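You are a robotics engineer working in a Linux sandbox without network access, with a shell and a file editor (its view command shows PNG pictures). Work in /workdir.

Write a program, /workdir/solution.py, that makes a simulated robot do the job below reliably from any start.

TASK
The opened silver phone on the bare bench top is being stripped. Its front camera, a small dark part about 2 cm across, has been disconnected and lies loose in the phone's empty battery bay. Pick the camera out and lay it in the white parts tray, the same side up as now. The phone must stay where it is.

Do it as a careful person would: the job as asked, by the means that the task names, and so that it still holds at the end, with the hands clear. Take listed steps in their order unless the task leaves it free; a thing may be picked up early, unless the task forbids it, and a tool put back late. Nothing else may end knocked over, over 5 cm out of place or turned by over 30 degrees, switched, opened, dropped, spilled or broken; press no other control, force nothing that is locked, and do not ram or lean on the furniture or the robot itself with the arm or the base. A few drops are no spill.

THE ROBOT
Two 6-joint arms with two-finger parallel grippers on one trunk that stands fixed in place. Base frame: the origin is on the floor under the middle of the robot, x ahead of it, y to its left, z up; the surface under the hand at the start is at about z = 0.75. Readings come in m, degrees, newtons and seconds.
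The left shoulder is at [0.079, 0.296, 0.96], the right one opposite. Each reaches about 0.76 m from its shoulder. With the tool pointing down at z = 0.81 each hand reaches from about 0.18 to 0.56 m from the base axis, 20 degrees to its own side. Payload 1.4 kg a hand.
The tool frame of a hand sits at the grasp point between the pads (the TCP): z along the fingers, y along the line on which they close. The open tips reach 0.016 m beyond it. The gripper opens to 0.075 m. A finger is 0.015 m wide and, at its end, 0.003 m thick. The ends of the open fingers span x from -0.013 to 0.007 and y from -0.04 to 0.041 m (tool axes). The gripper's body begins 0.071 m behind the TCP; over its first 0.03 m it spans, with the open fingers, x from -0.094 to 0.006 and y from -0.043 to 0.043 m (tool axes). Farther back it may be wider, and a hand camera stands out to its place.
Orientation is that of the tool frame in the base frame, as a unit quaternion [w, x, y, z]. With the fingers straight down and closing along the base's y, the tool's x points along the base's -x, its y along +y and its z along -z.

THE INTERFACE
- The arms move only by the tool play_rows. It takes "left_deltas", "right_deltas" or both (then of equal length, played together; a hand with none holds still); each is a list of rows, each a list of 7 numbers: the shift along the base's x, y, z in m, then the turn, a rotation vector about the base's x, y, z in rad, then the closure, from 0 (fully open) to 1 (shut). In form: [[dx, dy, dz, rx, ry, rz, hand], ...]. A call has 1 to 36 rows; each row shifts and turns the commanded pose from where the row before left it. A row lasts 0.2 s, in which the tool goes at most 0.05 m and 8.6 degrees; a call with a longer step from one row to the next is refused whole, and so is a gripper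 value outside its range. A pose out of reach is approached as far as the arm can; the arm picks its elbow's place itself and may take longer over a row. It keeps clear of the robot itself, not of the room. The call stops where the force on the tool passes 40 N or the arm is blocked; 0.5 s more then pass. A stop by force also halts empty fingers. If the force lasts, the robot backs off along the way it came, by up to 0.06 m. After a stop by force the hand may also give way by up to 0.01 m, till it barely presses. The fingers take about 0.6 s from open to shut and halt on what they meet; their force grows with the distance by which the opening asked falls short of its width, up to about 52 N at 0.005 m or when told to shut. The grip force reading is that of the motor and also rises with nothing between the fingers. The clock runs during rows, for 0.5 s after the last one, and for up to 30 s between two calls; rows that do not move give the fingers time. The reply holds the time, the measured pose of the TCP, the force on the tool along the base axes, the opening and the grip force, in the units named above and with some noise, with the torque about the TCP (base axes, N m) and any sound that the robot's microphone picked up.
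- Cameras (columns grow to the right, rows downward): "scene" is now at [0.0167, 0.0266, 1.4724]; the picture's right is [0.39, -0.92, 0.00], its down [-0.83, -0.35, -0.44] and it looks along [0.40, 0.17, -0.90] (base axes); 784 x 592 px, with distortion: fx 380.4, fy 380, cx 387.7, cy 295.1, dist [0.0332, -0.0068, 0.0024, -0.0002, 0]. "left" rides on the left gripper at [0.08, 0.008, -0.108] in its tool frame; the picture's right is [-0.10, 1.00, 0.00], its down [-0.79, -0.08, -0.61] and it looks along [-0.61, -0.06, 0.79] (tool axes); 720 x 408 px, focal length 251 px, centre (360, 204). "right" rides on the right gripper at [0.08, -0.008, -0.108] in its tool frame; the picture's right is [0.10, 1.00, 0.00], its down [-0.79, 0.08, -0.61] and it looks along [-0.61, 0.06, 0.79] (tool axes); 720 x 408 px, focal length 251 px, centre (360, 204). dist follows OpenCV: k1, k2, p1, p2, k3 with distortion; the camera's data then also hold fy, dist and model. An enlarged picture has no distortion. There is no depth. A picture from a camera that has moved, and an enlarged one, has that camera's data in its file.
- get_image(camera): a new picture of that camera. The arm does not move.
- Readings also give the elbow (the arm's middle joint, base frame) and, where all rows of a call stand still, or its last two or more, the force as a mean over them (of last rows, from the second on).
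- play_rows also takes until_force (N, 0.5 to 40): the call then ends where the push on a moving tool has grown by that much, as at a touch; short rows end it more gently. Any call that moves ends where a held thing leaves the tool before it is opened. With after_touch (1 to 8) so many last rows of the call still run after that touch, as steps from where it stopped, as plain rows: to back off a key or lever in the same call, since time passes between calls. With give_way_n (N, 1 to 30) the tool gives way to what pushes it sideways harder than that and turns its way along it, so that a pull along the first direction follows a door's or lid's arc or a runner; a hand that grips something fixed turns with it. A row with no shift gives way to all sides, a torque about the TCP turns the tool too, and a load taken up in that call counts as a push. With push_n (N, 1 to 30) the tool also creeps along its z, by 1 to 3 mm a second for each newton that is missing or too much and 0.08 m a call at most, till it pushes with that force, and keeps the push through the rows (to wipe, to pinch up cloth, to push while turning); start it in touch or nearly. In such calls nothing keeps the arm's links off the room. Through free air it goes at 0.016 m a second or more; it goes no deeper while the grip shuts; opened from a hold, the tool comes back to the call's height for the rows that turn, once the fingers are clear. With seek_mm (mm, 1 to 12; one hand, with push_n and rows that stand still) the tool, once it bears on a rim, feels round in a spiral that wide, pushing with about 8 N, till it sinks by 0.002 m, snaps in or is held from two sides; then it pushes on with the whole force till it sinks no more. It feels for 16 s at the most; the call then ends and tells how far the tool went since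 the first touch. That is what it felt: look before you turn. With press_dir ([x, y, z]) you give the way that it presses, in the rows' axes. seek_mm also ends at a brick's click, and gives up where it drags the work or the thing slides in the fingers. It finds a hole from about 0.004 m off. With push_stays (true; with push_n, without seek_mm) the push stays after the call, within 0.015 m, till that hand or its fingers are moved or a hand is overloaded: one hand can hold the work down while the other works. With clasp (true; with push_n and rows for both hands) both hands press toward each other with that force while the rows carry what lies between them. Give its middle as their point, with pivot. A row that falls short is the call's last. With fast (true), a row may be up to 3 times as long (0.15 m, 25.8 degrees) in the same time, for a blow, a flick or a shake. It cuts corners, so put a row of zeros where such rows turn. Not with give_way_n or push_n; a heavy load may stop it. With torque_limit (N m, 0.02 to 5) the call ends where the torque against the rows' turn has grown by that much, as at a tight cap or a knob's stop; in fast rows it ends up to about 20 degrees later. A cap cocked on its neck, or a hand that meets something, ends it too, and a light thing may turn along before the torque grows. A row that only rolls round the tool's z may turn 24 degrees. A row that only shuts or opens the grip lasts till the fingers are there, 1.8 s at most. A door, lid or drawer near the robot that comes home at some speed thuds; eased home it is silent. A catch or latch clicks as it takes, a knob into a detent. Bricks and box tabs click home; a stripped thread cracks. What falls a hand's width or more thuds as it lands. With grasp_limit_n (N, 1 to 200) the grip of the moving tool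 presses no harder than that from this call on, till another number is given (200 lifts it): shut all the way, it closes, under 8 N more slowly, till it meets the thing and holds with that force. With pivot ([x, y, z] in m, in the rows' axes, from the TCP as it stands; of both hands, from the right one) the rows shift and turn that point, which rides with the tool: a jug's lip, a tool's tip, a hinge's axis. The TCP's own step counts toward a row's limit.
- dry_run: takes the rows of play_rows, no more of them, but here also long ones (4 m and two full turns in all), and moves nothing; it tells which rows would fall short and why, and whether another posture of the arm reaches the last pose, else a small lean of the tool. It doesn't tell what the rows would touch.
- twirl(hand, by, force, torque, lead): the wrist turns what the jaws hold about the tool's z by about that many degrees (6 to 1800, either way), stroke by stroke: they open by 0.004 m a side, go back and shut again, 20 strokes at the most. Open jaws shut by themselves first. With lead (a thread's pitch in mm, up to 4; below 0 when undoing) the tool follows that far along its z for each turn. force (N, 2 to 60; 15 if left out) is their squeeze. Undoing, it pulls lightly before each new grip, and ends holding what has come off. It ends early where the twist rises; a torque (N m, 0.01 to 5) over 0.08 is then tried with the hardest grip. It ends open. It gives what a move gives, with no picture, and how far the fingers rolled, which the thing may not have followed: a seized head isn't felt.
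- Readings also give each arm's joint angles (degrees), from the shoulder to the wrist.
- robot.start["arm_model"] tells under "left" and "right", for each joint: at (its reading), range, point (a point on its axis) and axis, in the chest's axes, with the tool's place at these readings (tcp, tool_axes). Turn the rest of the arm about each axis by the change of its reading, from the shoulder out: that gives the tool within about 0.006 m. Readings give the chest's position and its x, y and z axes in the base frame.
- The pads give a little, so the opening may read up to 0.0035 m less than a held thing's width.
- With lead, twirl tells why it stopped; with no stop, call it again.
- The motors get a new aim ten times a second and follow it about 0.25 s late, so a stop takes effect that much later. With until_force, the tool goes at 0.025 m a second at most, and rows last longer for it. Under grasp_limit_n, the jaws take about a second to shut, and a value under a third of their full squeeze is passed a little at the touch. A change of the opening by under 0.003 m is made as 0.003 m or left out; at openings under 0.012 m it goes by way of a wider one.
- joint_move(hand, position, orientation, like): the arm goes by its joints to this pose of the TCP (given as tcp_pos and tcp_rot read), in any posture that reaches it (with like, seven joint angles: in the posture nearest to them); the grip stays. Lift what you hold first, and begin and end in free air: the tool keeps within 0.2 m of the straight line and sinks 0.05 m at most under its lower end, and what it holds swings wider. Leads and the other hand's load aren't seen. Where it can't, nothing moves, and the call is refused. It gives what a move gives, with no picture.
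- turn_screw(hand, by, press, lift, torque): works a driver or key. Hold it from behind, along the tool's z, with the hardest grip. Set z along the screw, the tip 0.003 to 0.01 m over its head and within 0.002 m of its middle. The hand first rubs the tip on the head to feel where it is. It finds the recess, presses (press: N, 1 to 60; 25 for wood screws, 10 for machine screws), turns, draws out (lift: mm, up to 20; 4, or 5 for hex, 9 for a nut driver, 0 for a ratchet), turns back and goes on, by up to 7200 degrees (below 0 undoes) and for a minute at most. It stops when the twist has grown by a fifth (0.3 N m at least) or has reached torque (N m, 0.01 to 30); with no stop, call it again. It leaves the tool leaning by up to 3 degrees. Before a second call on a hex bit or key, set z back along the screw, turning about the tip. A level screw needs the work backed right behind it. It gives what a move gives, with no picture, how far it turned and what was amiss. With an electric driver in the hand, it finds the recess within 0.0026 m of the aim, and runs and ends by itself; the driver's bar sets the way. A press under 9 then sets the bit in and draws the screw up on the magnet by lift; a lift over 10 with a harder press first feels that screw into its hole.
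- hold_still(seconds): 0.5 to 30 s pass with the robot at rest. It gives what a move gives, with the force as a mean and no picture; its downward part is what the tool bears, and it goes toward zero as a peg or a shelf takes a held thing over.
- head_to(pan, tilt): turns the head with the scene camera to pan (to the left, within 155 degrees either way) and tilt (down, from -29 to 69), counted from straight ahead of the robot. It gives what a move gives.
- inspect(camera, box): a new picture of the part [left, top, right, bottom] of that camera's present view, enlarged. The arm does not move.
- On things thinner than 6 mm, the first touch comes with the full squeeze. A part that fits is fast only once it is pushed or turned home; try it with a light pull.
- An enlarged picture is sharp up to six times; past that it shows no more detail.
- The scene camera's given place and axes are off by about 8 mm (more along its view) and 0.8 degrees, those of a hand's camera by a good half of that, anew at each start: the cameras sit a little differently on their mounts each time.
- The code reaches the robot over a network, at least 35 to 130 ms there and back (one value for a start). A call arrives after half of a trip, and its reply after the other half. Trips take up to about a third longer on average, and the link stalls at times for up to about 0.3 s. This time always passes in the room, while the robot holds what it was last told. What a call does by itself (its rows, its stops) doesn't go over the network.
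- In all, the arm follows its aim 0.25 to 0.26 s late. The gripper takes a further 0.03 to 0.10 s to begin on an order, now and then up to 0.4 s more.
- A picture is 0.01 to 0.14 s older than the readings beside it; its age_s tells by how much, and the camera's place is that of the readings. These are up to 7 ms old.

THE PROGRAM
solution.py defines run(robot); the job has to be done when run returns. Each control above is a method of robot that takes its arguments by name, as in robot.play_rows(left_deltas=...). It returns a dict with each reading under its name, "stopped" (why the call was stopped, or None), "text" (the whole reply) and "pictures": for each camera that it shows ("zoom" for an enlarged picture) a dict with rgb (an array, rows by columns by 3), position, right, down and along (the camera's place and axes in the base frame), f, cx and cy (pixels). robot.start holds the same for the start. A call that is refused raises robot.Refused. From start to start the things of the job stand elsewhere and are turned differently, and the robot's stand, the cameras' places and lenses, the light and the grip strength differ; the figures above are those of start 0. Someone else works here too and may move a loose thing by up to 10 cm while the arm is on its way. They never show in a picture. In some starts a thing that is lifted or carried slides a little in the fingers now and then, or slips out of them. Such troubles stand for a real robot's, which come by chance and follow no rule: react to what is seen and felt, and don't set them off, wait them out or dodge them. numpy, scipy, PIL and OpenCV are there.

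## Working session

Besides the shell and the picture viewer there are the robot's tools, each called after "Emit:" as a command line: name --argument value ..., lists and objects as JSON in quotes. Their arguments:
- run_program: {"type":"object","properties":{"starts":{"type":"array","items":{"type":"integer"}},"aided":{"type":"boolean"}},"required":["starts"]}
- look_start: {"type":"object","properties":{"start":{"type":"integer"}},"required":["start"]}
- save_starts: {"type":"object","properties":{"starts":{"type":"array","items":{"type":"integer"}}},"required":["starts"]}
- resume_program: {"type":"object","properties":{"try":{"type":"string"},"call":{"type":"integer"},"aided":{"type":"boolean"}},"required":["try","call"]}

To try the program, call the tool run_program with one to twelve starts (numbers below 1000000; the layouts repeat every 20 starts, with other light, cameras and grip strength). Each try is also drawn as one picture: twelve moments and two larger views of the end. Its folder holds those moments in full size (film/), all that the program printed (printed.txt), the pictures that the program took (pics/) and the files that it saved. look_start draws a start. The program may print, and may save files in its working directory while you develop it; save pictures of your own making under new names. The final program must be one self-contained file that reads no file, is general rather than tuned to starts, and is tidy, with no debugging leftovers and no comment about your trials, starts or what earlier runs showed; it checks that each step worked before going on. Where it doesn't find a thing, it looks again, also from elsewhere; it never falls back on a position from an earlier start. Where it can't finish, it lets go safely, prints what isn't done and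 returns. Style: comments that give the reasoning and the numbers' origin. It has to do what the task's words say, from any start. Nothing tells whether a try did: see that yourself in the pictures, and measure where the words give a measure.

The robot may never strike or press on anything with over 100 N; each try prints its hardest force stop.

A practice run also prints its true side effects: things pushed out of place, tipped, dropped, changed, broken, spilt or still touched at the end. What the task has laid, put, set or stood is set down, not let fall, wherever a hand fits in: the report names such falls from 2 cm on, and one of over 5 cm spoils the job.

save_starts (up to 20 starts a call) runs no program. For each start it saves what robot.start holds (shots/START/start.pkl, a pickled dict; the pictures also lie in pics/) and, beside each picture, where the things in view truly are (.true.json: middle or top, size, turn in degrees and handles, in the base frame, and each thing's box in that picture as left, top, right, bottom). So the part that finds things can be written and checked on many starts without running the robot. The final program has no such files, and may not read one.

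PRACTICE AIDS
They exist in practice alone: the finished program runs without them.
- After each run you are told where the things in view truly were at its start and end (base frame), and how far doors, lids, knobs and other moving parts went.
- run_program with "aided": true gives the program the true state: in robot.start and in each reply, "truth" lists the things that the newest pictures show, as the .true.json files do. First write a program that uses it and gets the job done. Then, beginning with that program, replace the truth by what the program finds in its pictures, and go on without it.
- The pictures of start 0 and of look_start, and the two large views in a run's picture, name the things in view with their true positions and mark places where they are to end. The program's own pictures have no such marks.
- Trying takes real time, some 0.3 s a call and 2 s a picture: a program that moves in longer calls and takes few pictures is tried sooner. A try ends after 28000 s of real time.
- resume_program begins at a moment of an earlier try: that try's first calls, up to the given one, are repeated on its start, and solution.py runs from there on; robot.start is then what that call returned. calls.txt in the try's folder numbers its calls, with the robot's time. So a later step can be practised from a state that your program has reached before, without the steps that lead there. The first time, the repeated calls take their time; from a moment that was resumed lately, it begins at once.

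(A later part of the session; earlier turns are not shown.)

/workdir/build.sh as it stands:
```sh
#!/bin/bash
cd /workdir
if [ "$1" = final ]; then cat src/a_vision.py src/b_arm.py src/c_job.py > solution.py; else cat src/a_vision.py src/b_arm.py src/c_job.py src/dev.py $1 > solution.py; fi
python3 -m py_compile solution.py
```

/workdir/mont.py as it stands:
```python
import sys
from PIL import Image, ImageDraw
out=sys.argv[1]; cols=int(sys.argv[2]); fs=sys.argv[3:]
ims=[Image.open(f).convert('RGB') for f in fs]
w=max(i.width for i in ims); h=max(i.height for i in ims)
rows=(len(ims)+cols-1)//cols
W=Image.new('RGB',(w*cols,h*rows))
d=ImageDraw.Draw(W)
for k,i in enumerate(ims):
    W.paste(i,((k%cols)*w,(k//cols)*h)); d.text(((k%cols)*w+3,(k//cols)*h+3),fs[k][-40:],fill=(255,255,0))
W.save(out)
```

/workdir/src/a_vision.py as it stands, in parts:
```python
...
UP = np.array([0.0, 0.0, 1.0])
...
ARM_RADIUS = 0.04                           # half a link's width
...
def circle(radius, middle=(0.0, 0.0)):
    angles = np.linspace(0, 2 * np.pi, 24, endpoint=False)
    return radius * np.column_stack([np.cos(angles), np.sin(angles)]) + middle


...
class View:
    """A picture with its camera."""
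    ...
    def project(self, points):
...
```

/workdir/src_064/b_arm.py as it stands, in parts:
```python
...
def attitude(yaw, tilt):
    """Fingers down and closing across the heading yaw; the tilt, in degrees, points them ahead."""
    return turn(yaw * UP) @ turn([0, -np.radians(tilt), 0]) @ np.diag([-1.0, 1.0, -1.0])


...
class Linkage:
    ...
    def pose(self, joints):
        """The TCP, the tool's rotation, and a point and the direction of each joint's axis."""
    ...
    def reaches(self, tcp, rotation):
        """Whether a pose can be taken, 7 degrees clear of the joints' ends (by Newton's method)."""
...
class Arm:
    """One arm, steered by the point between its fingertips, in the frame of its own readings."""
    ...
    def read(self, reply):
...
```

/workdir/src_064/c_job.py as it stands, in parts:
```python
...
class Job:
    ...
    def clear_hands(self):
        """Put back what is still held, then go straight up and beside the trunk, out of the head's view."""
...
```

Emit:
run_program --starts '[126,37,23,39,21,32]' --aided true

```text
start 126: the program ran to its end; ended at 59 s after 53 calls; force stops 0; side effects: none; picture: runs/067_start126/film.png
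truly, at the start (base frame, m): front camera middle [0.476, 0.049, 0.753], turned -90.0 degrees; white parts tray top [0.447, -0.21, 0.753], turned -165.0 degrees; opened phone middle [0.48, 0.04, 0.753], turned -90.0 degrees; fan dial middle [0.566, 0.481, 0.951], turned to 0.0 degrees (shut 0.0, open 120.0); table fan middle [0.601, 0.473, 0.935], turned -90.0 degrees; parts tray middle [0.447, -0.21, 0.757], turned -165.0 degrees; tilting fan head middle [0.597, 0.438, 1.157], turned to -0.0 degrees (shut 0.0, open 30.0); fan rotor middle [0.597, 0.408, 1.156], turned to -0.1 degrees (shut 0.0, open 360.0); speaker module middle [0.43, 0.02, 0.753], turned -90.0 degrees; warming plate switch middle [0.595, 0.725, 0.782], turned to -12.0 degrees (shut -12.0, open 12.0); mobile phone middle [0.67, 0.642, 0.754], turned -88.0 degrees; logic board middle [0.49, 0.032, 0.753], turned -90.0 degrees; warming plate dial middle [0.588, 0.78, 0.78], turned to 0.0 degrees (shut 0.0, open 120.0); rear camera middle [0.541, 0.02, 0.753], turned -90.0 degrees; speaker module middle [0.699, 0.206, 0.8], turned -85.0 degrees
truly, at the end (base frame, m): front camera middle [0.476, 0.049, 0.753], turned -90.0 degrees; white parts tray top [0.447, -0.21, 0.753], turned -165.0 degrees; opened phone middle [0.48, 0.04, 0.753], turned -90.0 degrees; parts tray middle [0.447, -0.21, 0.757], turned -165.0 degrees; phone screw middle [0.418, 0.029, 0.753], turned -90.0 degrees; speaker module middle [0.43, 0.02, 0.753], turned -90.0 degrees; phone screw middle [0.449, 0.027, 0.753], turned -90.0 degrees; table fan middle [0.601, 0.474, 0.935], turned -90.0 degrees; phone screw middle [0.442, 0.012, 0.753], turned -90.0 degrees; fan rotor middle [0.597, 0.409, 1.157], turned to -0.0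 degrees (shut 0.0, open 360.0); logic board middle [0.49, 0.032, 0.753], turned -90.0 degrees; tilting fan head middle [0.597, 0.439, 1.157], turned to 0.6 degrees (shut 0.0, open 30.0); phone screw middle [0.511, 0.012, 0.753], turned -90.0 degrees; phone screw middle [0.531, 0.028, 0.753], turned -90.0 degrees; rear camera middle [0.541, 0.02, 0.753], turned -90.0 degrees
truly, parts that move: fan dial turns from 0 (shut) to 120 (open) degrees: 0 at the start, 0 to 0 on the way, 0 at the end; tilting fan head turns from 0 (shut) to 30 (open) degrees: -0 at the start, -0 to 0.6 on the way, 0.6 at the end; fan rotor turns from 0 (shut) to 360 (open) degrees: -0.1 at the start, -0.1 to -0 on the way, -0 at the end; warming plate switch turns from -12 (shut) to 12 (open) degrees: -12 at the start, -12 to -12 on the way, -12 at the end; warming plate dial turns from 0 (shut) to 120 (open) degrees: 0 at the start, 0 to 0 on the way, 0 at the end; tweezer arm turns from 0 (shut) to 3 (open) degrees: 3.2 at the start, 3.2 to 3.2 on the way, 3.2 at the end

start 37: the program ran to its end; ended at 42 s after 32 calls; force stops 0; side effects: none; picture: runs/067_start37/film.png
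truly, at the start (base frame, m): front camera middle [0.426, 0.049, 0.753], turned -90.0 degrees; white parts tray top [0.383, -0.212, 0.753], turned -156.0 degrees; opened phone middle [0.43, 0.04, 0.753], turned -90.0 degrees; fan dial middle [0.516, 0.481, 0.951], turned to 0.0 degrees (shut 0.0, open 120.0); parts tray middle [0.383, -0.212, 0.757], turned -156.0 degrees; table fan middle [0.551, 0.474, 0.935], turned -90.0 degrees; speaker module middle [0.38, 0.02, 0.753], turned -90.0 degrees; logic board middle [0.44, 0.032, 0.753], turned -90.0 degrees; tilting fan head middle [0.547, 0.439, 1.157], turned to -0.0 degrees (shut 0.0, open 30.0); rear camera middle [0.491, 0.02, 0.753], turned -90.0 degrees; warming plate dial middle [0.538, 0.78, 0.78], turned to 0.0 degrees (shut 0.0, open 120.0); fan rotor middle [0.547, 0.409, 1.156], turned to -0.2 degrees (shut 0.0, open 360.0); mobile phone middle [0.62, 0.642, 0.754], turned -88.0 degrees; warming plate middle [0.615, 0.8, 0.789], turned -90.0 degrees; right bench drawer middle [0.43, 0.87, 0.64], slid to 0.0 (shut 0.0, open 0.33)
truly, at the end (base frame, m): front camera middle [0.426, 0.049, 0.753], turned -90.0 degrees; white parts tray top [0.383, -0.212, 0.753], turned -156.0 degrees; opened phone middle [0.43, 0.04, 0.753], turned -90.0 degrees; parts tray middle [0.383, -0.212, 0.757], turned -156.0 degrees; table fan middle [0.551, 0.473, 0.935], turned -90.0 degrees; phone screw middle [0.368, 0.029, 0.753], turned -90.0 degrees; speaker module middle [0.38, 0.02, 0.753], turned -90.0 degrees; phone screw middle [0.399, 0.027, 0.753], turned -90.0 degrees; fan rotor middle [0.548, 0.407, 1.156], turned to 0.7 degrees (shut 0.0, open 360.0); phone screw middle [0.392, 0.012, 0.753], turned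 -90.0 degrees; tilting fan head middle [0.548, 0.437, 1.157], turned to 0.2 degrees (shut 0.0, open 30.0); logic board middle [0.44, 0.032, 0.753], turned -90.0 degrees; phone screw middle [0.481, 0.028, 0.753], turned -90.0 degrees; phone screw middle [0.461, 0.012, 0.753], turned -90.0 degrees; rear camera middle [0.491, 0.02, 0.753], turned -90.0 degrees; speaker module middle [0.649, 0.206, 0.8], turned -85.0 degrees
truly, parts that move: fan dial turns from 0 (shut) to 120 (open) degrees: 0 at the start, 0 to 0 on the way, 0 at the end; tilting fan head turns from 0 (shut) to 30 (open) degrees: -0 at the start, -0 to 0.2 on the way, 0.2 at the end; warming plate dial turns from 0 (shut) to 120 (open) degrees: 0 at the start, 0 to 0 on the way, 0 at the end; fan rotor turns from 0 (shut) to 360 (open) degrees: -0.2 at the start, -0.2 to 0.7 on the way, 0.7 at the end; right bench drawer slides from 0 (shut) to 330 (open) mm: 0 at the start, 0 to 0 on the way, 0 at the end; tweezer arm turns from 0 (shut) to 3 (open) degrees: 3.2 at the start, 3.2 to 3.2 on the way, 3.2 at the end
the left arm: out of reach

start 23: the program ran to its end; ended at 57 s after 53 calls; force stops 0; side effects: none; picture: runs/067_start23/film.png
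truly, at the start (base frame, m): front camera middle [0.526, 0.099, 0.753], turned -90.0 degrees; white parts tray top [0.459, -0.085, 0.753], turned 34.0 degrees; opened phone middle [0.53, 0.09, 0.753], turned -90.0 degrees; parts tray middle [0.459, -0.085, 0.757], turned 34.0 degrees; speaker module middle [0.48, 0.07, 0.753], turned -90.0 degrees; logic board middle [0.54, 0.082, 0.753], turned -90.0 degrees
truly, at the end (base frame, m): front camera middle [0.526, 0.099, 0.753], turned -90.0 degrees; white parts tray top [0.459, -0.085, 0.753], turned 34.0 degrees; opened phone middle [0.53, 0.09, 0.753], turned -90.0 degrees; parts tray middle [0.459, -0.085, 0.757], turned 34.0 degrees; phone screw middle [0.468, 0.079, 0.753], turned -90.0 degrees; speaker module middle [0.48, 0.07, 0.753], turned -90.0 degrees; phone screw middle [0.499, 0.077, 0.753], turned -90.0 degrees; phone screw middle [0.492, 0.062, 0.753], turned -90.0 degrees; logic board middle [0.54, 0.082, 0.753], turned -90.0 degrees; fan dial middle [0.616, 0.531, 0.951], turned to 0.0 degrees (shut 0.0, open 120.0); phone screw middle [0.561, 0.062, 0.753], turned -90.0 degrees; phone screw middle [0.581, 0.078, 0.753], turned -90.0 degrees; rear camera middle [0.591, 0.07, 0.753], turned -90.0 degrees
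truly, parts that move: fan dial turns from 0 (shut) to 120 (open) degrees: 0 at the start, 0 to 0 on the way, 0 at the end; tweezer arm turns from 0 (shut) to 3 (open) degrees: 3.2 at the start, 3.2 to 3.2 on the way, 3.2 at the end

start 39: the program ran to its end; ended at 57 s after 53 calls; force stops 0; side effects: none; picture: runs/067_start39/film.png
truly, at the start (base frame, m): front camera middle [0.426, 0.149, 0.753], turned -90.0 degrees; white parts tray top [0.442, -0.127, 0.753], turned -105.0 degrees; opened phone middle [0.43, 0.14, 0.753], turned -90.0 degrees; parts tray middle [0.442, -0.127, 0.757], turned -105.0 degrees; speaker module middle [0.38, 0.12, 0.753], turned -90.0 degrees; logic board middle [0.44, 0.132, 0.753], turned -90.0 degrees; rear camera middle [0.491, 0.12, 0.753], turned -90.0 degrees; speaker module middle [0.649, 0.306, 0.8], turned -85.0 degrees; tweezer arm middle [0.709, -0.086, 0.792], turned to 3.2 degrees (shut 0.0, open 3.0)
truly, at the end (base frame, m): front camera middle [0.426, 0.149, 0.753], turned -90.0 degrees; white parts tray top [0.442, -0.127, 0.753], turned -105.0 degrees; opened phone middle [0.43, 0.14, 0.753], turned -90.0 degrees; phone screw middle [0.368, 0.129, 0.753], turned -90.0 degrees; speaker module middle [0.38, 0.12, 0.753], turned -90.0 degrees; phone screw middle [0.399, 0.127, 0.753], turned -90.0 degrees; phone screw middle [0.392, 0.112, 0.753], turned -90.0 degrees; parts tray middle [0.442, -0.127, 0.757], turned -105.0 degrees; logic board middle [0.44, 0.132, 0.753], turned -90.0 degrees; phone screw middle [0.461, 0.112, 0.753], turned -90.0 degrees; phone screw middle [0.481, 0.128, 0.753], turned -90.0 degrees; rear camera middle [0.491, 0.12, 0.753], turned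 -90.0 degrees; fan rotor middle [0.547, 0.509, 1.156], turned to -0.2 degrees (shut 0.0, open 360.0); table fan middle [0.551, 0.574, 0.935], turned -90.0 degrees; speaker module middle [0.649, 0.306, 0.8], turned -85.0 degrees; tilting fan head middle [0.547, 0.539, 1.157], turned to -0.0 degrees (shut 0.0, open 30.0)
truly, parts that move: tweezer arm turns from 0 (shut) to 3 (open) degrees: 3.2 at the start, 3.2 to 3.2 on the way, 3.2 at the end; fan rotor turns from 0 (shut) to 360 (open) degrees: -0.2 at the start, -0.2 to -0.2 on the way, -0.2 at the end; tilting fan head turns from 0 (shut) to 30 (open) degrees: -0 at the start, -0 to -0 on the way, -0 at the end; fan dial turns from 0 (shut) to 120 (open) degrees: 0 at the start, 0 to 0 on the way, 0 at the end

start 21: the program ran to its end; ended at 50 s after 40 calls; force stops 0; side effects: none; picture: runs/067_start21/film.png
truly, at the start (base frame, m): front camera middle [0.426, 0.099, 0.753], turned -90.0 degrees; white parts tray top [0.337, -0.108, 0.753], turned -27.0 degrees; opened phone middle [0.43, 0.09, 0.753], turned -90.0 degrees; parts tray middle [0.337, -0.108, 0.757], turned -27.0 degrees; speaker module middle [0.38, 0.07, 0.753], turned -90.0 degrees; logic board middle [0.439, 0.082, 0.753], turned -90.0 degrees; rear camera middle [0.491, 0.07, 0.753], turned -90.0 degrees; fan rotor middle [0.547, 0.46, 1.156], turned to -0.2 degrees (shut 0.0, open 360.0); tweezer arm middle [0.709, -0.136, 0.792], turned to 3.2 degrees (shut 0.0, open 3.0)
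truly, at the end (base frame, m): front camera middle [0.426, 0.099, 0.753], turned -90.0 degrees; white parts tray top [0.337, -0.108, 0.753], turned -27.0 degrees; opened phone middle [0.43, 0.09, 0.753], turned -90.0 degrees; parts tray middle [0.337, -0.108, 0.757], turned -27.0 degrees; phone screw middle [0.367, 0.079, 0.753], turned -90.0 degrees; speaker module middle [0.38, 0.07, 0.753], turned -90.0 degrees; phone screw middle [0.398, 0.077, 0.753], turned -90.0 degrees; phone screw middle [0.391, 0.062, 0.753], turned -90.0 degrees; logic board middle [0.439, 0.082, 0.753], turned -90.0 degrees; phone screw middle [0.46, 0.062, 0.753], turned -90.0 degrees; phone screw middle [0.48, 0.078, 0.753], turned -90.0 degrees; rear camera middle [0.491, 0.07, 0.753], turned -90.0 degrees; table fan middle [0.551, 0.524, 0.935], turned -90.0 degrees; fan rotor middle [0.547, 0.46, 1.156], turned to -0.2 degrees (shut 0.0, open 360.0); tilting fan head middle [0.547, 0.489, 1.157], turned to -0.0 degrees (shut 0.0, open 30.0); speaker module middle [0.649, 0.256, 0.8], turned -85.0 degrees
truly, parts that move: fan rotor turns from 0 (shut) to 360 (open) degrees: -0.2 at the start, -0.2 to -0.2 on the way, -0.2 at the end; tweezer arm turns from 0 (shut) to 3 (open) degrees: 3.2 at the start, 3.2 to 3.2 on the way, 3.2 at the end; tilting fan head turns from 0 (shut) to 30 (open) degrees: -0 at the start, -0 to -0 on the way, -0 at the end; fan dial turns from 0 (shut) to 120 (open) degrees: 0 at the start, 0 to 0 on the way, 0 at the end
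the left arm: out of reach

start 32: the program ran to its end; ended at 58 s after 53 calls; force stops 0; side effects: none; picture: runs/067_start32/film.png
truly, at the start (base frame, m): front camera middle [0.476, 0.149, 0.753], turned -90.0 degrees; white parts tray top [0.388, -0.13, 0.753], turned -37.0 degrees; opened phone middle [0.48, 0.14, 0.753], turned -90.0 degrees; speaker module middle [0.43, 0.12, 0.753], turned -90.0 degrees; parts tray middle [0.388, -0.13, 0.757], turned -37.0 degrees; logic board middle [0.49, 0.132, 0.753], turned -90.0 degrees; rear camera middle [0.541, 0.12, 0.753], turned -90.0 degrees; speaker module middle [0.699, 0.306, 0.8], turned -85.0 degrees; opened phone middle [0.747, 0.33, 0.8], turned -85.0 degrees; logic board middle [0.757, 0.322, 0.799], turned -85.0 degrees; opened phone middle [0.759, 0.327, 0.793], turned -82.0 degrees; mobile phone middle [0.76, 0.324, 0.786], turned -88.0 degrees; table fan middle [0.601, 0.574, 0.935], turned -90.0 degrees; fan rotor middle [0.597, 0.509, 1.156], turned to -0.2 degrees (shut 0.0, open 360.0); tilting fan head middle [0.597, 0.539, 1.157], turned to -0.0 degrees (shut 0.0, open 30.0)
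truly, at the end (base frame, m): front camera middle [0.476, 0.149, 0.753], turned -90.0 degrees; white parts tray top [0.388, -0.13, 0.753], turned -37.0 degrees; opened phone middle [0.48, 0.14, 0.753], turned -90.0 degrees; parts tray middle [0.388, -0.13, 0.757], turned -37.0 degrees; phone screw middle [0.418, 0.129, 0.753], turned -90.0 degrees; speaker module middle [0.43, 0.12, 0.753], turned -90.0 degrees; phone screw middle [0.449, 0.127, 0.753], turned -90.0 degrees; phone screw middle [0.442, 0.112, 0.753], turned -90.0 degrees; logic board middle [0.49, 0.132, 0.753], turned -90.0 degrees; phone screw middle [0.511, 0.112, 0.753], turned -90.0 degrees; phone screw middle [0.531, 0.128, 0.753], turned -90.0 degrees; rear camera middle [0.541, 0.12, 0.753], turned -90.0 degrees; fan rotor middle [0.597, 0.509, 1.156], turned to -0.2 degrees (shut 0.0, open 360.0); table fan middle [0.601, 0.574, 0.935], turned -90.0 degrees
truly, parts that move: fan rotor turns from 0 (shut) to 360 (open) degrees: -0.2 at the start, -0.2 to -0.2 on the way, -0.2 at the end; tilting fan head turns from 0 (shut) to 30 (open) degrees: -0 at the start, -0 to -0 on the way, -0 at the end; tweezer arm turns from 0 (shut) to 3 (open) degrees: 3.2 at the start, 3.2 to 3.2 on the way, 3.2 at the end; cross screwdriver swivel turns from 0 (shut) to 360 (open) degrees: -1.6 at the start, -1.6 to -1.6 on the way, -1.6 at the end; fan dial turns from 0 (shut) to 120 (open) degrees: 0 at the start, 0 to 0 on the way, 0 at the end
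```

```bash
cd /workdir; cat > src/exp17.py <<'EOF'

def run(robot):
    print("left", robot.start["left_tcp_pos"], robot.start["left_elbow"])
    robot.head_to(pan=20, tilt=50)
    def fan():
        r = robot.get_image(camera="scene")
        print([(t["name"], t["centre"], t.get("angle", t.get("value"))) for t in r["truth"] if "fan" in t["name"] and "dial" not in t["name"]])
    fan()
    robot.hold_still(seconds=8)
    fan()
    job = Job(robot)
    job.clear_hands()
    fan()
    robot.hold_still(seconds=3)
    fan()
EOF
./build.sh src/exp17.py
```

```text
(no output)
```

Emit:
run_program --starts '[126,37]' --aided true

```text
start 126: the program ran to its end; ended at 19 s after 9 calls; force stops 0; side effects: none; picture: runs/068_start126/film.png
truly, at the start (base frame, m): front camera middle [0.476, 0.049, 0.753], turned -90.0 degrees; white parts tray top [0.447, -0.21, 0.753], turned -165.0 degrees; opened phone middle [0.48, 0.04, 0.753], turned -90.0 degrees; fan dial middle [0.566, 0.481, 0.951], turned to 0.0 degrees (shut 0.0, open 120.0); table fan middle [0.601, 0.473, 0.935], turned -90.0 degrees; parts tray middle [0.447, -0.21, 0.757], turned -165.0 degrees; tilting fan head middle [0.597, 0.438, 1.157], turned to -0.0 degrees (shut 0.0, open 30.0); fan rotor middle [0.597, 0.408, 1.156], turned to -0.1 degrees (shut 0.0, open 360.0); speaker module middle [0.43, 0.02, 0.753], turned -90.0 degrees; warming plate switch middle [0.595, 0.725, 0.782], turned to -12.0 degrees (shut -12.0, open 12.0); mobile phone middle [0.67, 0.642, 0.754], turned -88.0 degrees; logic board middle [0.49, 0.032, 0.753], turned -90.0 degrees; warming plate dial middle [0.588, 0.78, 0.78], turned to 0.0 degrees (shut 0.0, open 120.0); rear camera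 middle [0.541, 0.02, 0.753], turned -90.0 degrees; speaker module middle [0.699, 0.206, 0.8], turned -85.0 degrees
truly, at the end (base frame, m): front camera middle [0.476, 0.049, 0.753], turned -90.0 degrees; white parts tray top [0.447, -0.21, 0.753], turned -165.0 degrees; opened phone middle [0.48, 0.04, 0.753], turned -90.0 degrees; parts tray middle [0.447, -0.21, 0.757], turned -165.0 degrees; speaker module middle [0.43, 0.02, 0.753], turned -90.0 degrees; table fan middle [0.601, 0.473, 0.935], turned -90.0 degrees; fan rotor middle [0.597, 0.407, 1.157], turned to -0.0 degrees (shut 0.0, open 360.0); logic board middle [0.49, 0.032, 0.753], turned -90.0 degrees; tilting fan head middle [0.597, 0.437, 1.157], turned to 0.4 degrees (shut 0.0, open 30.0); rear camera middle [0.541, 0.02, 0.753], turned -90.0 degrees
truly, parts that move: fan dial turns from 0 (shut) to 120 (open) degrees: 0 at the start, 0 to 0 on the way, 0 at the end; tilting fan head turns from 0 (shut) to 30 (open) degrees: -0 at the start, -0 to 0.4 on the way, 0.4 at the end; fan rotor turns from 0 (shut) to 360 (open) degrees: -0.1 at the start, -0.1 to -0 on the way, -0 at the end; warming plate switch turns from -12 (shut) to 12 (open) degrees: -12 at the start, -12 to -12 on the way, -12 at the end; warming plate dial turns from 0 (shut) to 120 (open) degrees: 0 at the start, 0 to 0 on the way, 0 at the end
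left [0.3588, 0.4734, 0.914] [0.186, 0.363, 1.195]
[('table fan', [0.601, 0.473, 0.935], None), ('tilting fan head', [0.597, 0.438, 1.157], None), ('fan rotor', [0.597, 0.408, 1.156], None)]
[('table fan', [0.601, 0.473, 0.935], None), ('tilting fan head', [0.597, 0.438, 1.157], None), ('fan rotor', [0.597, 0.408, 1.156], None)]
[('table fan', [0.601, 0.473, 0.935], None), ('fan rotor', [0.597, 0.407, 1.157], None), ('tilting fan head', [0.597, 0.437, 1.157], None)]
[('table fan', [0.601, 0.473, 0.935], None), ('fan rotor', [0.597, 0.407, 1.157], None), ('tilting fan head', [0.597, 0.437, 1.157], None)]

start 37: the program ran to its end; ended at 20 s after 9 calls; force stops 0; side effects: none; picture: runs/068_start37/film.png
truly, at the start (base frame, m): front camera middle [0.426, 0.049, 0.753], turned -90.0 degrees; white parts tray top [0.383, -0.212, 0.753], turned -156.0 degrees; opened phone middle [0.43, 0.04, 0.753], turned -90.0 degrees; fan dial middle [0.516, 0.481, 0.951], turned to 0.0 degrees (shut 0.0, open 120.0); parts tray middle [0.383, -0.212, 0.757], turned -156.0 degrees; table fan middle [0.551, 0.474, 0.935], turned -90.0 degrees; speaker module middle [0.38, 0.02, 0.753], turned -90.0 degrees; logic board middle [0.44, 0.032, 0.753], turned -90.0 degrees; tilting fan head middle [0.547, 0.439, 1.157], turned to -0.0 degrees (shut 0.0, open 30.0); rear camera middle [0.491, 0.02, 0.753], turned -90.0 degrees; warming plate dial middle [0.538, 0.78, 0.78], turned to 0.0 degrees (shut 0.0, open 120.0); fan rotor middle [0.547, 0.409, 1.156], turned to -0.2 degrees (shut 0.0, open 360.0); mobile phone middle [0.62, 0.642, 0.754], turned -88.0 degrees; warming plate middle [0.615, 0.8, 0.789], turned -90.0 degrees; right bench drawer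 middle [0.43, 0.87, 0.64], slid to 0.0 (shut 0.0, open 0.33)
truly, at the end (base frame, m): front camera middle [0.426, 0.049, 0.753], turned -90.0 degrees; white parts tray top [0.383, -0.212, 0.753], turned -156.0 degrees; opened phone middle [0.43, 0.04, 0.753], turned -90.0 degrees; parts tray middle [0.383, -0.212, 0.757], turned -156.0 degrees; table fan middle [0.552, 0.473, 0.935], turned -90.0 degrees; fan rotor middle [0.549, 0.407, 1.156], turned to 0.6 degrees (shut 0.0, open 360.0); speaker module middle [0.38, 0.02, 0.753], turned -90.0 degrees; tilting fan head middle [0.548, 0.437, 1.156], turned to 0.1 degrees (shut 0.0, open 30.0); logic board middle [0.44, 0.032, 0.753], turned -90.0 degrees; rear camera middle [0.491, 0.02, 0.753], turned -90.0 degrees; speaker module middle [0.649, 0.206, 0.8], turned -85.0 degrees
truly, parts that move: fan dial turns from 0 (shut) to 120 (open) degrees: 0 at the start, 0 to 0 on the way, 0 at the end; tilting fan head turns from 0 (shut) to 30 (open) degrees: -0 at the start, -0 to 0.1 on the way, 0.1 at the end; warming plate dial turns from 0 (shut) to 120 (open) degrees: 0 at the start, 0 to 0 on the way, 0 at the end; fan rotor turns from 0 (shut) to 360 (open) degrees: -0.2 at the start, -0.2 to 0.6 on the way, 0.6 at the end; right bench drawer slides from 0 (shut) to 330 (open) mm: 0 at the start, 0 to 0 on the way, 0 at the end
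left [0.2989, 0.5438, 0.915] [0.1591, 0.3851, 1.2001]
[('table fan', [0.551, 0.474, 0.935], None), ('tilting fan head', [0.547, 0.439, 1.157], None), ('fan rotor', [0.547, 0.409, 1.156], None)]
[('table fan', [0.551, 0.474, 0.935], None), ('tilting fan head', [0.547, 0.439, 1.157], None), ('fan rotor', [0.547, 0.409, 1.156], None)]
[('table fan', [0.552, 0.473, 0.935], None), ('fan rotor', [0.549, 0.407, 1.156], None), ('tilting fan head', [0.548, 0.437, 1.156], None)]
[('table fan', [0.552, 0.473, 0.935], None), ('fan rotor', [0.549, 0.407, 1.156], None), ('tilting fan head', [0.548, 0.437, 1.156], None)]
```

```bash
cd /workdir; python3 - <<'EOF'
import pickle, json, numpy as np
for i in range(20):
    s=pickle.load(open(f'shots/{i}/start.pkl','rb'))
    t=json.load(open(f'shots/{i}/pics/000_scene.true.json')); t=t if isinstance(t,list) else t.get('things',t)
    ph=[x['centre'] for x in t if x['name']=='opened phone' and x['centre'][2]<.77][0]
    print(i,'phone',ph[:2],'L',s['left_tcp_pos'],np.round(s['left_tcp_rot'],2),'R',s['right_tcp_pos'],np.round(s['right_tcp_rot'],2))
print([x for x in json.load(open('shots/17/pics/000_scene.true.json')) if 'fan' in x['name']] if isinstance(json.load(open('shots/17/pics/000_scene.true.json')),list) else '')
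EOF
ls runs/068_start37/film runs/068_start37/pics; python3 mont.py pics/o.png 2 $(ls runs/068_start37/pics/*scene.png | sed -n '2p;4p') $(ls runs/068_start126/pics/*scene.png | sed -n '2p;4p')
```

```text
0 phone [0.48, 0.14] L [0.3201, 0.2289, 0.9543] [ 0. -0.  1. -0.] R [0.3231, -0.0807, 0.9216] [ 0. -0.  1.  0.]
1 phone [0.43, 0.09] L [0.3567, 0.1707, 0.9202] [0. 0. 1. 0.] R [0.3488, -0.1817, 0.9206] [-0. -0.  1. -0.]
2 phone [0.48, 0.09] L [0.3055, 0.1307, 0.9547] [-0.  0.  1. -0.] R [0.2944, -0.1586, 1.0019] [ 0. -0.  1. -0.]
3 phone [0.53, 0.09] L [0.3616, 0.1568, 0.9213] [-0.  0.  1. -0.] R [0.2983, -0.15, 1.0095] [ 0. -0.  1. -0.]
4 phone [0.43, 0.09] L [0.3041, 0.1351, 0.9552] [ 0.    0.    1.   -0.01] R [0.3531, -0.1775, 0.9575] [ 0. -0.  1. -0.]
5 phone [0.48, 0.09] L [0.3334, 0.2115, 0.984] [ 0.  0.  1. -0.] R [0.3206, -0.0885, 0.9209] [-0. -0.  1. -0.]
6 phone [0.48, 0.04] L [0.2869, 0.4235, 0.9852] [ 0.01 -0.    1.    0.  ] R [0.3582, -0.214, 0.963] [-0. -0.  1.  0.]
7 phone [0.48, 0.14] L [0.2519, 0.4767, 0.9986] [-0.   -0.    1.    0.01] R [0.3037, -0.1362, 1.0086] [-0. -0.  1.  0.]
8 phone [0.43, 0.14] L [0.3088, 0.1296, 0.9948] [0. 0. 1. 0.] R [0.3657, -0.1484, 0.9211] [0. 0. 1. 0.]
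9 phone [0.43, 0.09] L [0.2596, 0.4481, 0.9158] [-0.01  0.    1.   -0.  ] R [0.3003, -0.1474, 1.0038] [ 0. -0.  1. -0.]
10 phone [0.43, 0.04] L [0.3053, 0.1371, 0.9841] [0. 0. 1. 0.] R [0.3536, -0.1768, 0.9209] [0. 0. 1. 0.]
11 phone [0.48, 0.14] L [0.3478, 0.1916, 0.9415] [0.01 0.   1.   0.  ] R [0.3191, -0.0933, 0.9756] [-0. -0.  1.  0.]
12 phone [0.48, 0.14] L [0.2568, 0.4656, 1.009] [-0.   -0.    1.    0.01] R [0.261, -0.0799, 0.9804] [ 0.   -0.    1.   -0.01]
13 phone [0.43, 0.09] L [0.2991, 0.1437, 1.0025] [-0.  0.  1. -0.] R [0.2565, -0.0951, 1.0131] [ 0. -0.  1. -0.]
14 phone [0.48, 0.09] L [0.3387, 0.5057, 0.936] [-0.01 -0.    1.   -0.  ] R [0.2877, -0.1704, 0.9889] [ 0.  0.  1. -0.]
15 phone [0.48, 0.14] L [0.3464, 0.1915, 0.9528] [0. 0. 1. 0.] R [0.3001, -0.1447, 1.0024] [0. 0. 1. 0.]
16 phone [0.43, 0.14] L [0.2907, 0.1627, 1.0017] [-0.  0.  1. -0.] R [0.3759, -0.1171, 0.921] [ 0. -0.  1.  0.]
17 phone [0.43, 0.04] L [0.241, 0.4772, 0.9927] [ 0.01 -0.    1.    0.01] R [0.3131, -0.2391, 0.9935] [-0.  0.  1.  0.]
18 phone [0.48, 0.14] L [0.2352, 0.4906, 1.0006] [-0. -0.  1.  0.] R [0.265, -0.0597, 0.999] [-0. -0.  1.  0.]
19 phone [0.43, 0.14] L [0.3085, 0.1309, 0.9587] [0. 0. 1. 0.] R [0.3655, -0.1494, 0.9212] [0. 0. 1. 0.]

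runs/068_start37/film:
00_0s.png
01_2s.png
02_2s.png
03_10s.png
04_10s.png
05_10s.png
06_16s.png
07_16s.png
08_16s.png
09_20s.png
10_20s.png
11_20s.png

runs/068_start37/pics:
000_left.json
000_left.png
000_right.json
000_right.png
000_scene.json
000_scene.png
002_scene.json
002_scene.png
005_scene.json
005_scene.png
009_scene.json
009_scene.png
011_scene.json
011_scene.png
```

View /workdir/pics/o.png

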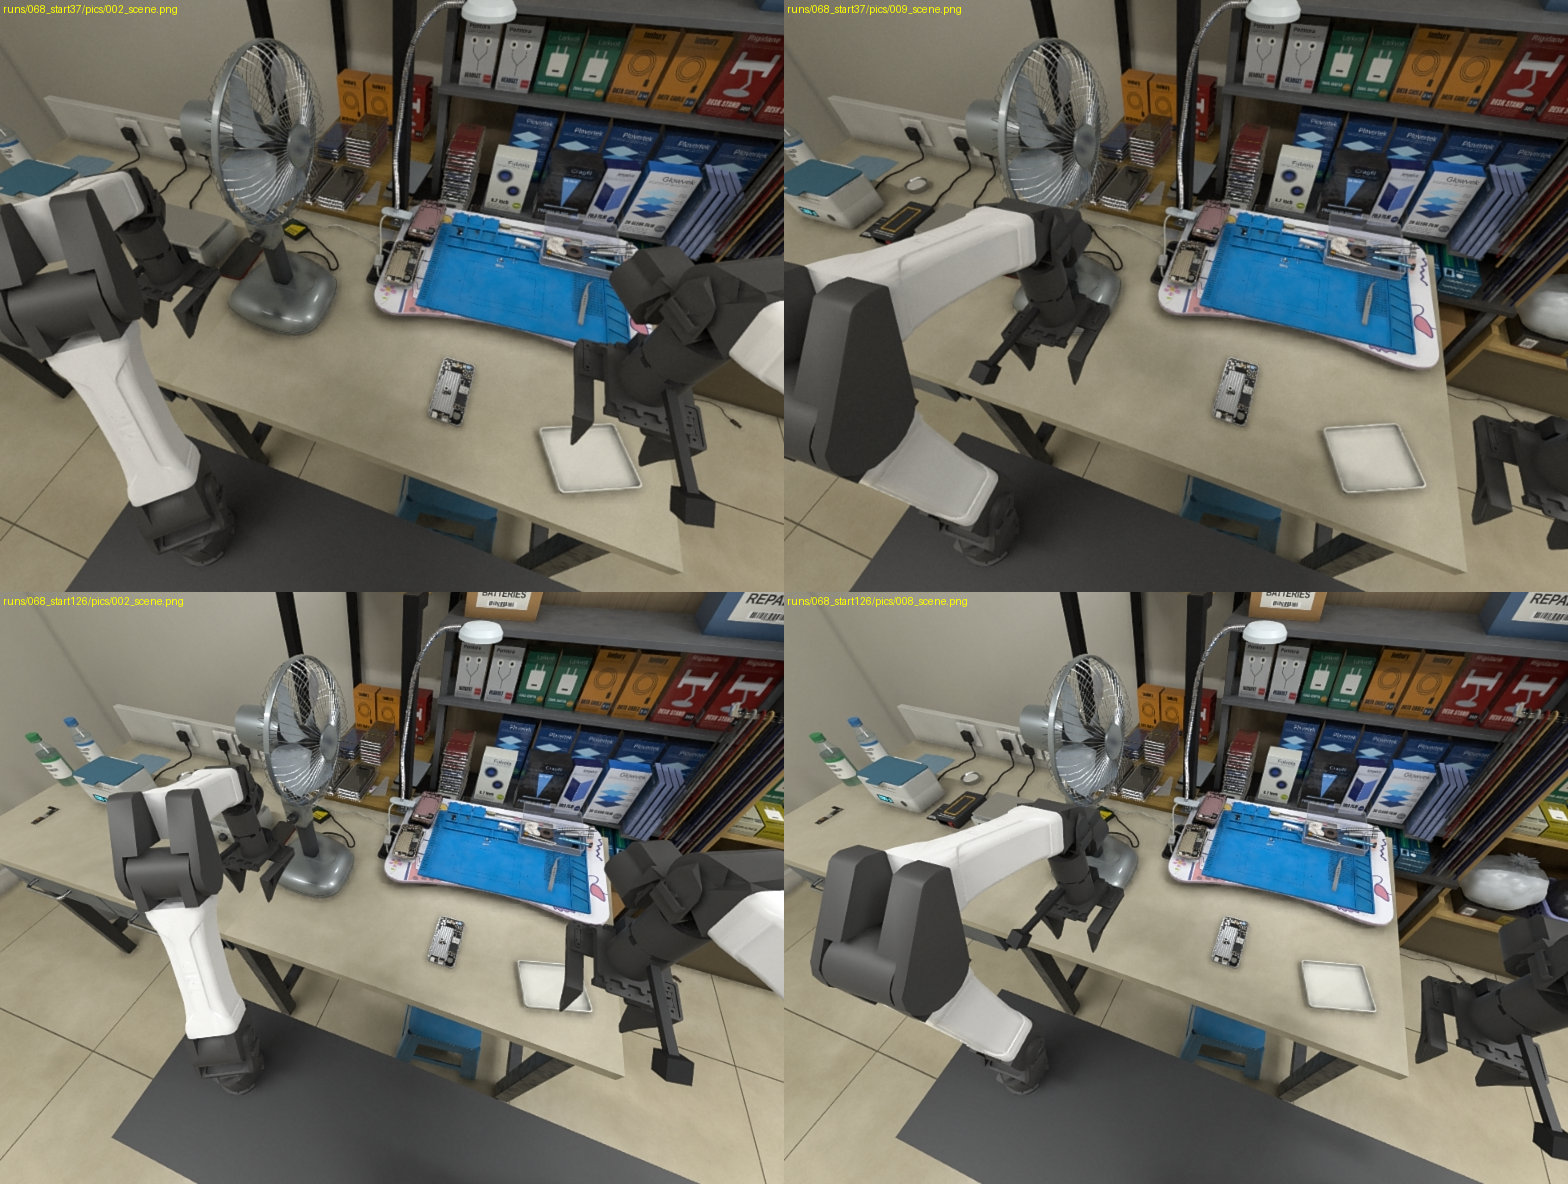

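```bash
cd /workdir; cat > t37.py <<'EOF'
import pickle, numpy as np, json
src=open('src/a_vision.py').read()+open('src/b_arm.py').read()
exec(src)
class R: start=pickle.load(open('shots/17/start.pkl','rb'))
arm=Arm(R,'left'); L=arm.linkage
print(np.degrees(L.limits).round(0), L.points.round(3))
for z in (0.85,0.89,0.93,0.97,1.0):
    print(z,[r for r in np.arange(0.06,0.24,0.01).round(2).tolist() if L.reaches(np.array([0.06+r,0.3,z])+0.016*UP,attitude(0,0))])
for i in (17,6,10):
  t=json.load(open(f'shots/{i}/pics/000_scene.true.json')); t=t if isinstance(t,list) else t.get('things',t)
  print([x for x in t if 'fan' in x['name']][:4])
EOF
python3 t37.py | cut -c1-900
```

```text
[[-148.  173.]
 [ -88.  118.]
 [   2.  175.]
 [ -88.   88.]
 [   2.  178.]
 [-118.  118.]] [[0.06  0.3   0.919]
 [0.076 0.312 0.96 ]
 [0.082 0.317 1.224]
 [0.281 0.473 1.234]
 [0.313 0.498 1.161]
 [0.283 0.475 1.124]]
0.85 [0.06, 0.07, 0.08, 0.09, 0.1, 0.11, 0.12, 0.13, 0.14, 0.15, 0.16, 0.17, 0.18, 0.19, 0.2, 0.21, 0.22, 0.23]
0.89 [0.06, 0.07, 0.08, 0.09, 0.1, 0.11, 0.12, 0.13, 0.14, 0.15, 0.16, 0.17, 0.18, 0.19, 0.2, 0.21, 0.22, 0.23]
0.93 [0.07, 0.08, 0.09, 0.1, 0.11, 0.12, 0.13, 0.14, 0.15, 0.16, 0.17, 0.18, 0.19, 0.2, 0.21, 0.22, 0.23]
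0.97 [0.13, 0.14, 0.15, 0.16, 0.17, 0.18, 0.19, 0.2, 0.21, 0.22, 0.23]
1.0 []
[{'name': 'fan dial', 'centre': [0.516, 0.481, 0.951], 'handles': [[0.513, 0.481, 0.951]], 'moves': 'turns', 'axis': [1.0, 0.0, 0.01], 'pivot': [0.525, 0.481, 0.951], 'now': 0.0, 'shut_open': [0.0, 120.0], 'box': [-13, 264, 2, 281]}, {'name': 'tilting fan head', 'centre': [0.547, 0.439, 1.157], 'handles': [[0.545, 0.408, 1.291]], 'moves': 'turns', 'axis': [-1.0, 0.0, -0.01], 'pivot': [0.547, 0.474, 1.117], 'now': -0.0, 'shut_open': [0.0, 30.0], 'box': [-13, 148, 11, 249]}, {'name': 'fan rotor', 'centre': [0.547, 0.409, 1.156], 'moves': 'turns', 'axis': [0.0, -1.0, 0.0], 'pivot': [0.547, 0.473, 1.157], 'now': -0.2, 'shut_open': [0.0, 360.0], 'box': [-13, 179, -8, 208]}, {'name': 'table fan', 'centre': [0.551, 0.474, 0.935], 'size': [0.235, 0.232, 0.366], 'yaw': -90.0, 'tilt': 1, 'foot_top_z': [0.75, 1.12], 'box': [-14, 230, 146, 357]}]
[{'name': 'fan dial', 'centre': [0.567, 0.481, 0.951], 'handles': [[0.564, 0.481, 0.951]], 'moves': 'turns', 'axis': [1.0, -0.01, 0.01], 'pivot': [0.576, 0.48, 0.952], 'now': 0.0, 'shut_open': [0.0, 120.0], 'box': [196, 232, 210, 244]}, {'name': 'fan rotor', 'centre': [0.597, 0.408, 1.156], 'moves': 'turns', 'axis': [-0.01, -1.0, -0.01], 'pivot': [0.597, 0.472, 1.157], 'now': -0.8, 'shut_open': [0.0, 360.0], 'box': [143, 75, 234, 214]}, {'name': 'tilting fan head', 'centre': [0.597, 0.438, 1.157], 'handles': [[0.595, 0.406, 1.291]], 'moves': 'turns', 'axis': [-1.0, 0.01, -0.01], 'pivot': [0.598, 0.472, 1.117], 'now': -0.0, 'shut_open': [0.0, 30.0], 'box': [102, 60, 243, 225]}, {'name': 'table fan', 'centre': [0.601, 0.473, 0.935], 'size': [0.235, 0.232, 0.366], 'yaw': -90.0, 'tilt': 1, 'foot_top_z': [0.75, 1.12], 'box': [184, 208, 282, 313]}]
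[{'name': 'fan dial', 'centre': [0.516, 0.481, 0.951], 'handles': [[0.513, 0.481, 0.951]], 'moves': 'turns', 'axis': [1.0, 0.0, 0.01], 'pivot': [0.525, 0.481, 0.951], 'now': 0.0, 'shut_open': [0.0, 120.0]}, {'name': 'tilting fan head', 'centre': [0.547, 0.439, 1.157], 'handles': [[0.545, 0.408, 1.291]], 'moves': 'turns', 'axis': [-1.0, 0.0, -0.01], 'pivot': [0.547, 0.474, 1.117], 'now': -0.0, 'shut_open': [0.0, 30.0]}]
```

```bash
cd /workdir; cat > t38.py <<'EOF'
import pickle, numpy as np, glob, sys
src=open('src/a_vision.py').read()+open('src/b_arm.py').read()
exec(src)
def outline2(arm):
    _,_,pts,axes=arm.linkage.pose(arm.joints)
    fore=pts[3]-pts[2]; n=np.cross(axes[2],fore); n*=np.sign(n[2])/np.linalg.norm(n)
    return pts,n
if __name__=='__main__':
    ims=[]
    for run,k in (('067_start126',2),('067_start126',14),('067_start23',0),('067_start32',13),('067_start21',1),('067_start39',14)):
        d=pickle.load(open(f'runs/{run}/state.pkl','rb'))
        class R: start=d['start']
        e=d['data'][k]; arm=Arm(R,e['hand']); arm.read(e['reply']); view=View(e['pic'])
        im=view.rgb.copy()
        pts,n=outline2(arm)
        corners=np.vstack([pts[1:3],pts[2]+0.06*n,pts[3:],arm.tcp-0.08*arm.rotation[:,2]])
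        for p in np.linspace(corners[:-1],corners[1:],8).reshape(-1,3):
            uv=view.project(p); r=ARM_RADIUS*view.focal[0]/((p-view.position)@view.axes[2])
            cv2.circle(im,tuple(np.round(uv).astype(int)),int(r),(255,0,0),1)
        ims.append(im[120:520,130:720])
    cv2.imwrite('pics/o.png',np.vstack([np.hstack(ims[:3]),np.hstack(ims[3:])])[:,:,::-1])
EOF
python3 t38.py
```

```text
(no output)
```

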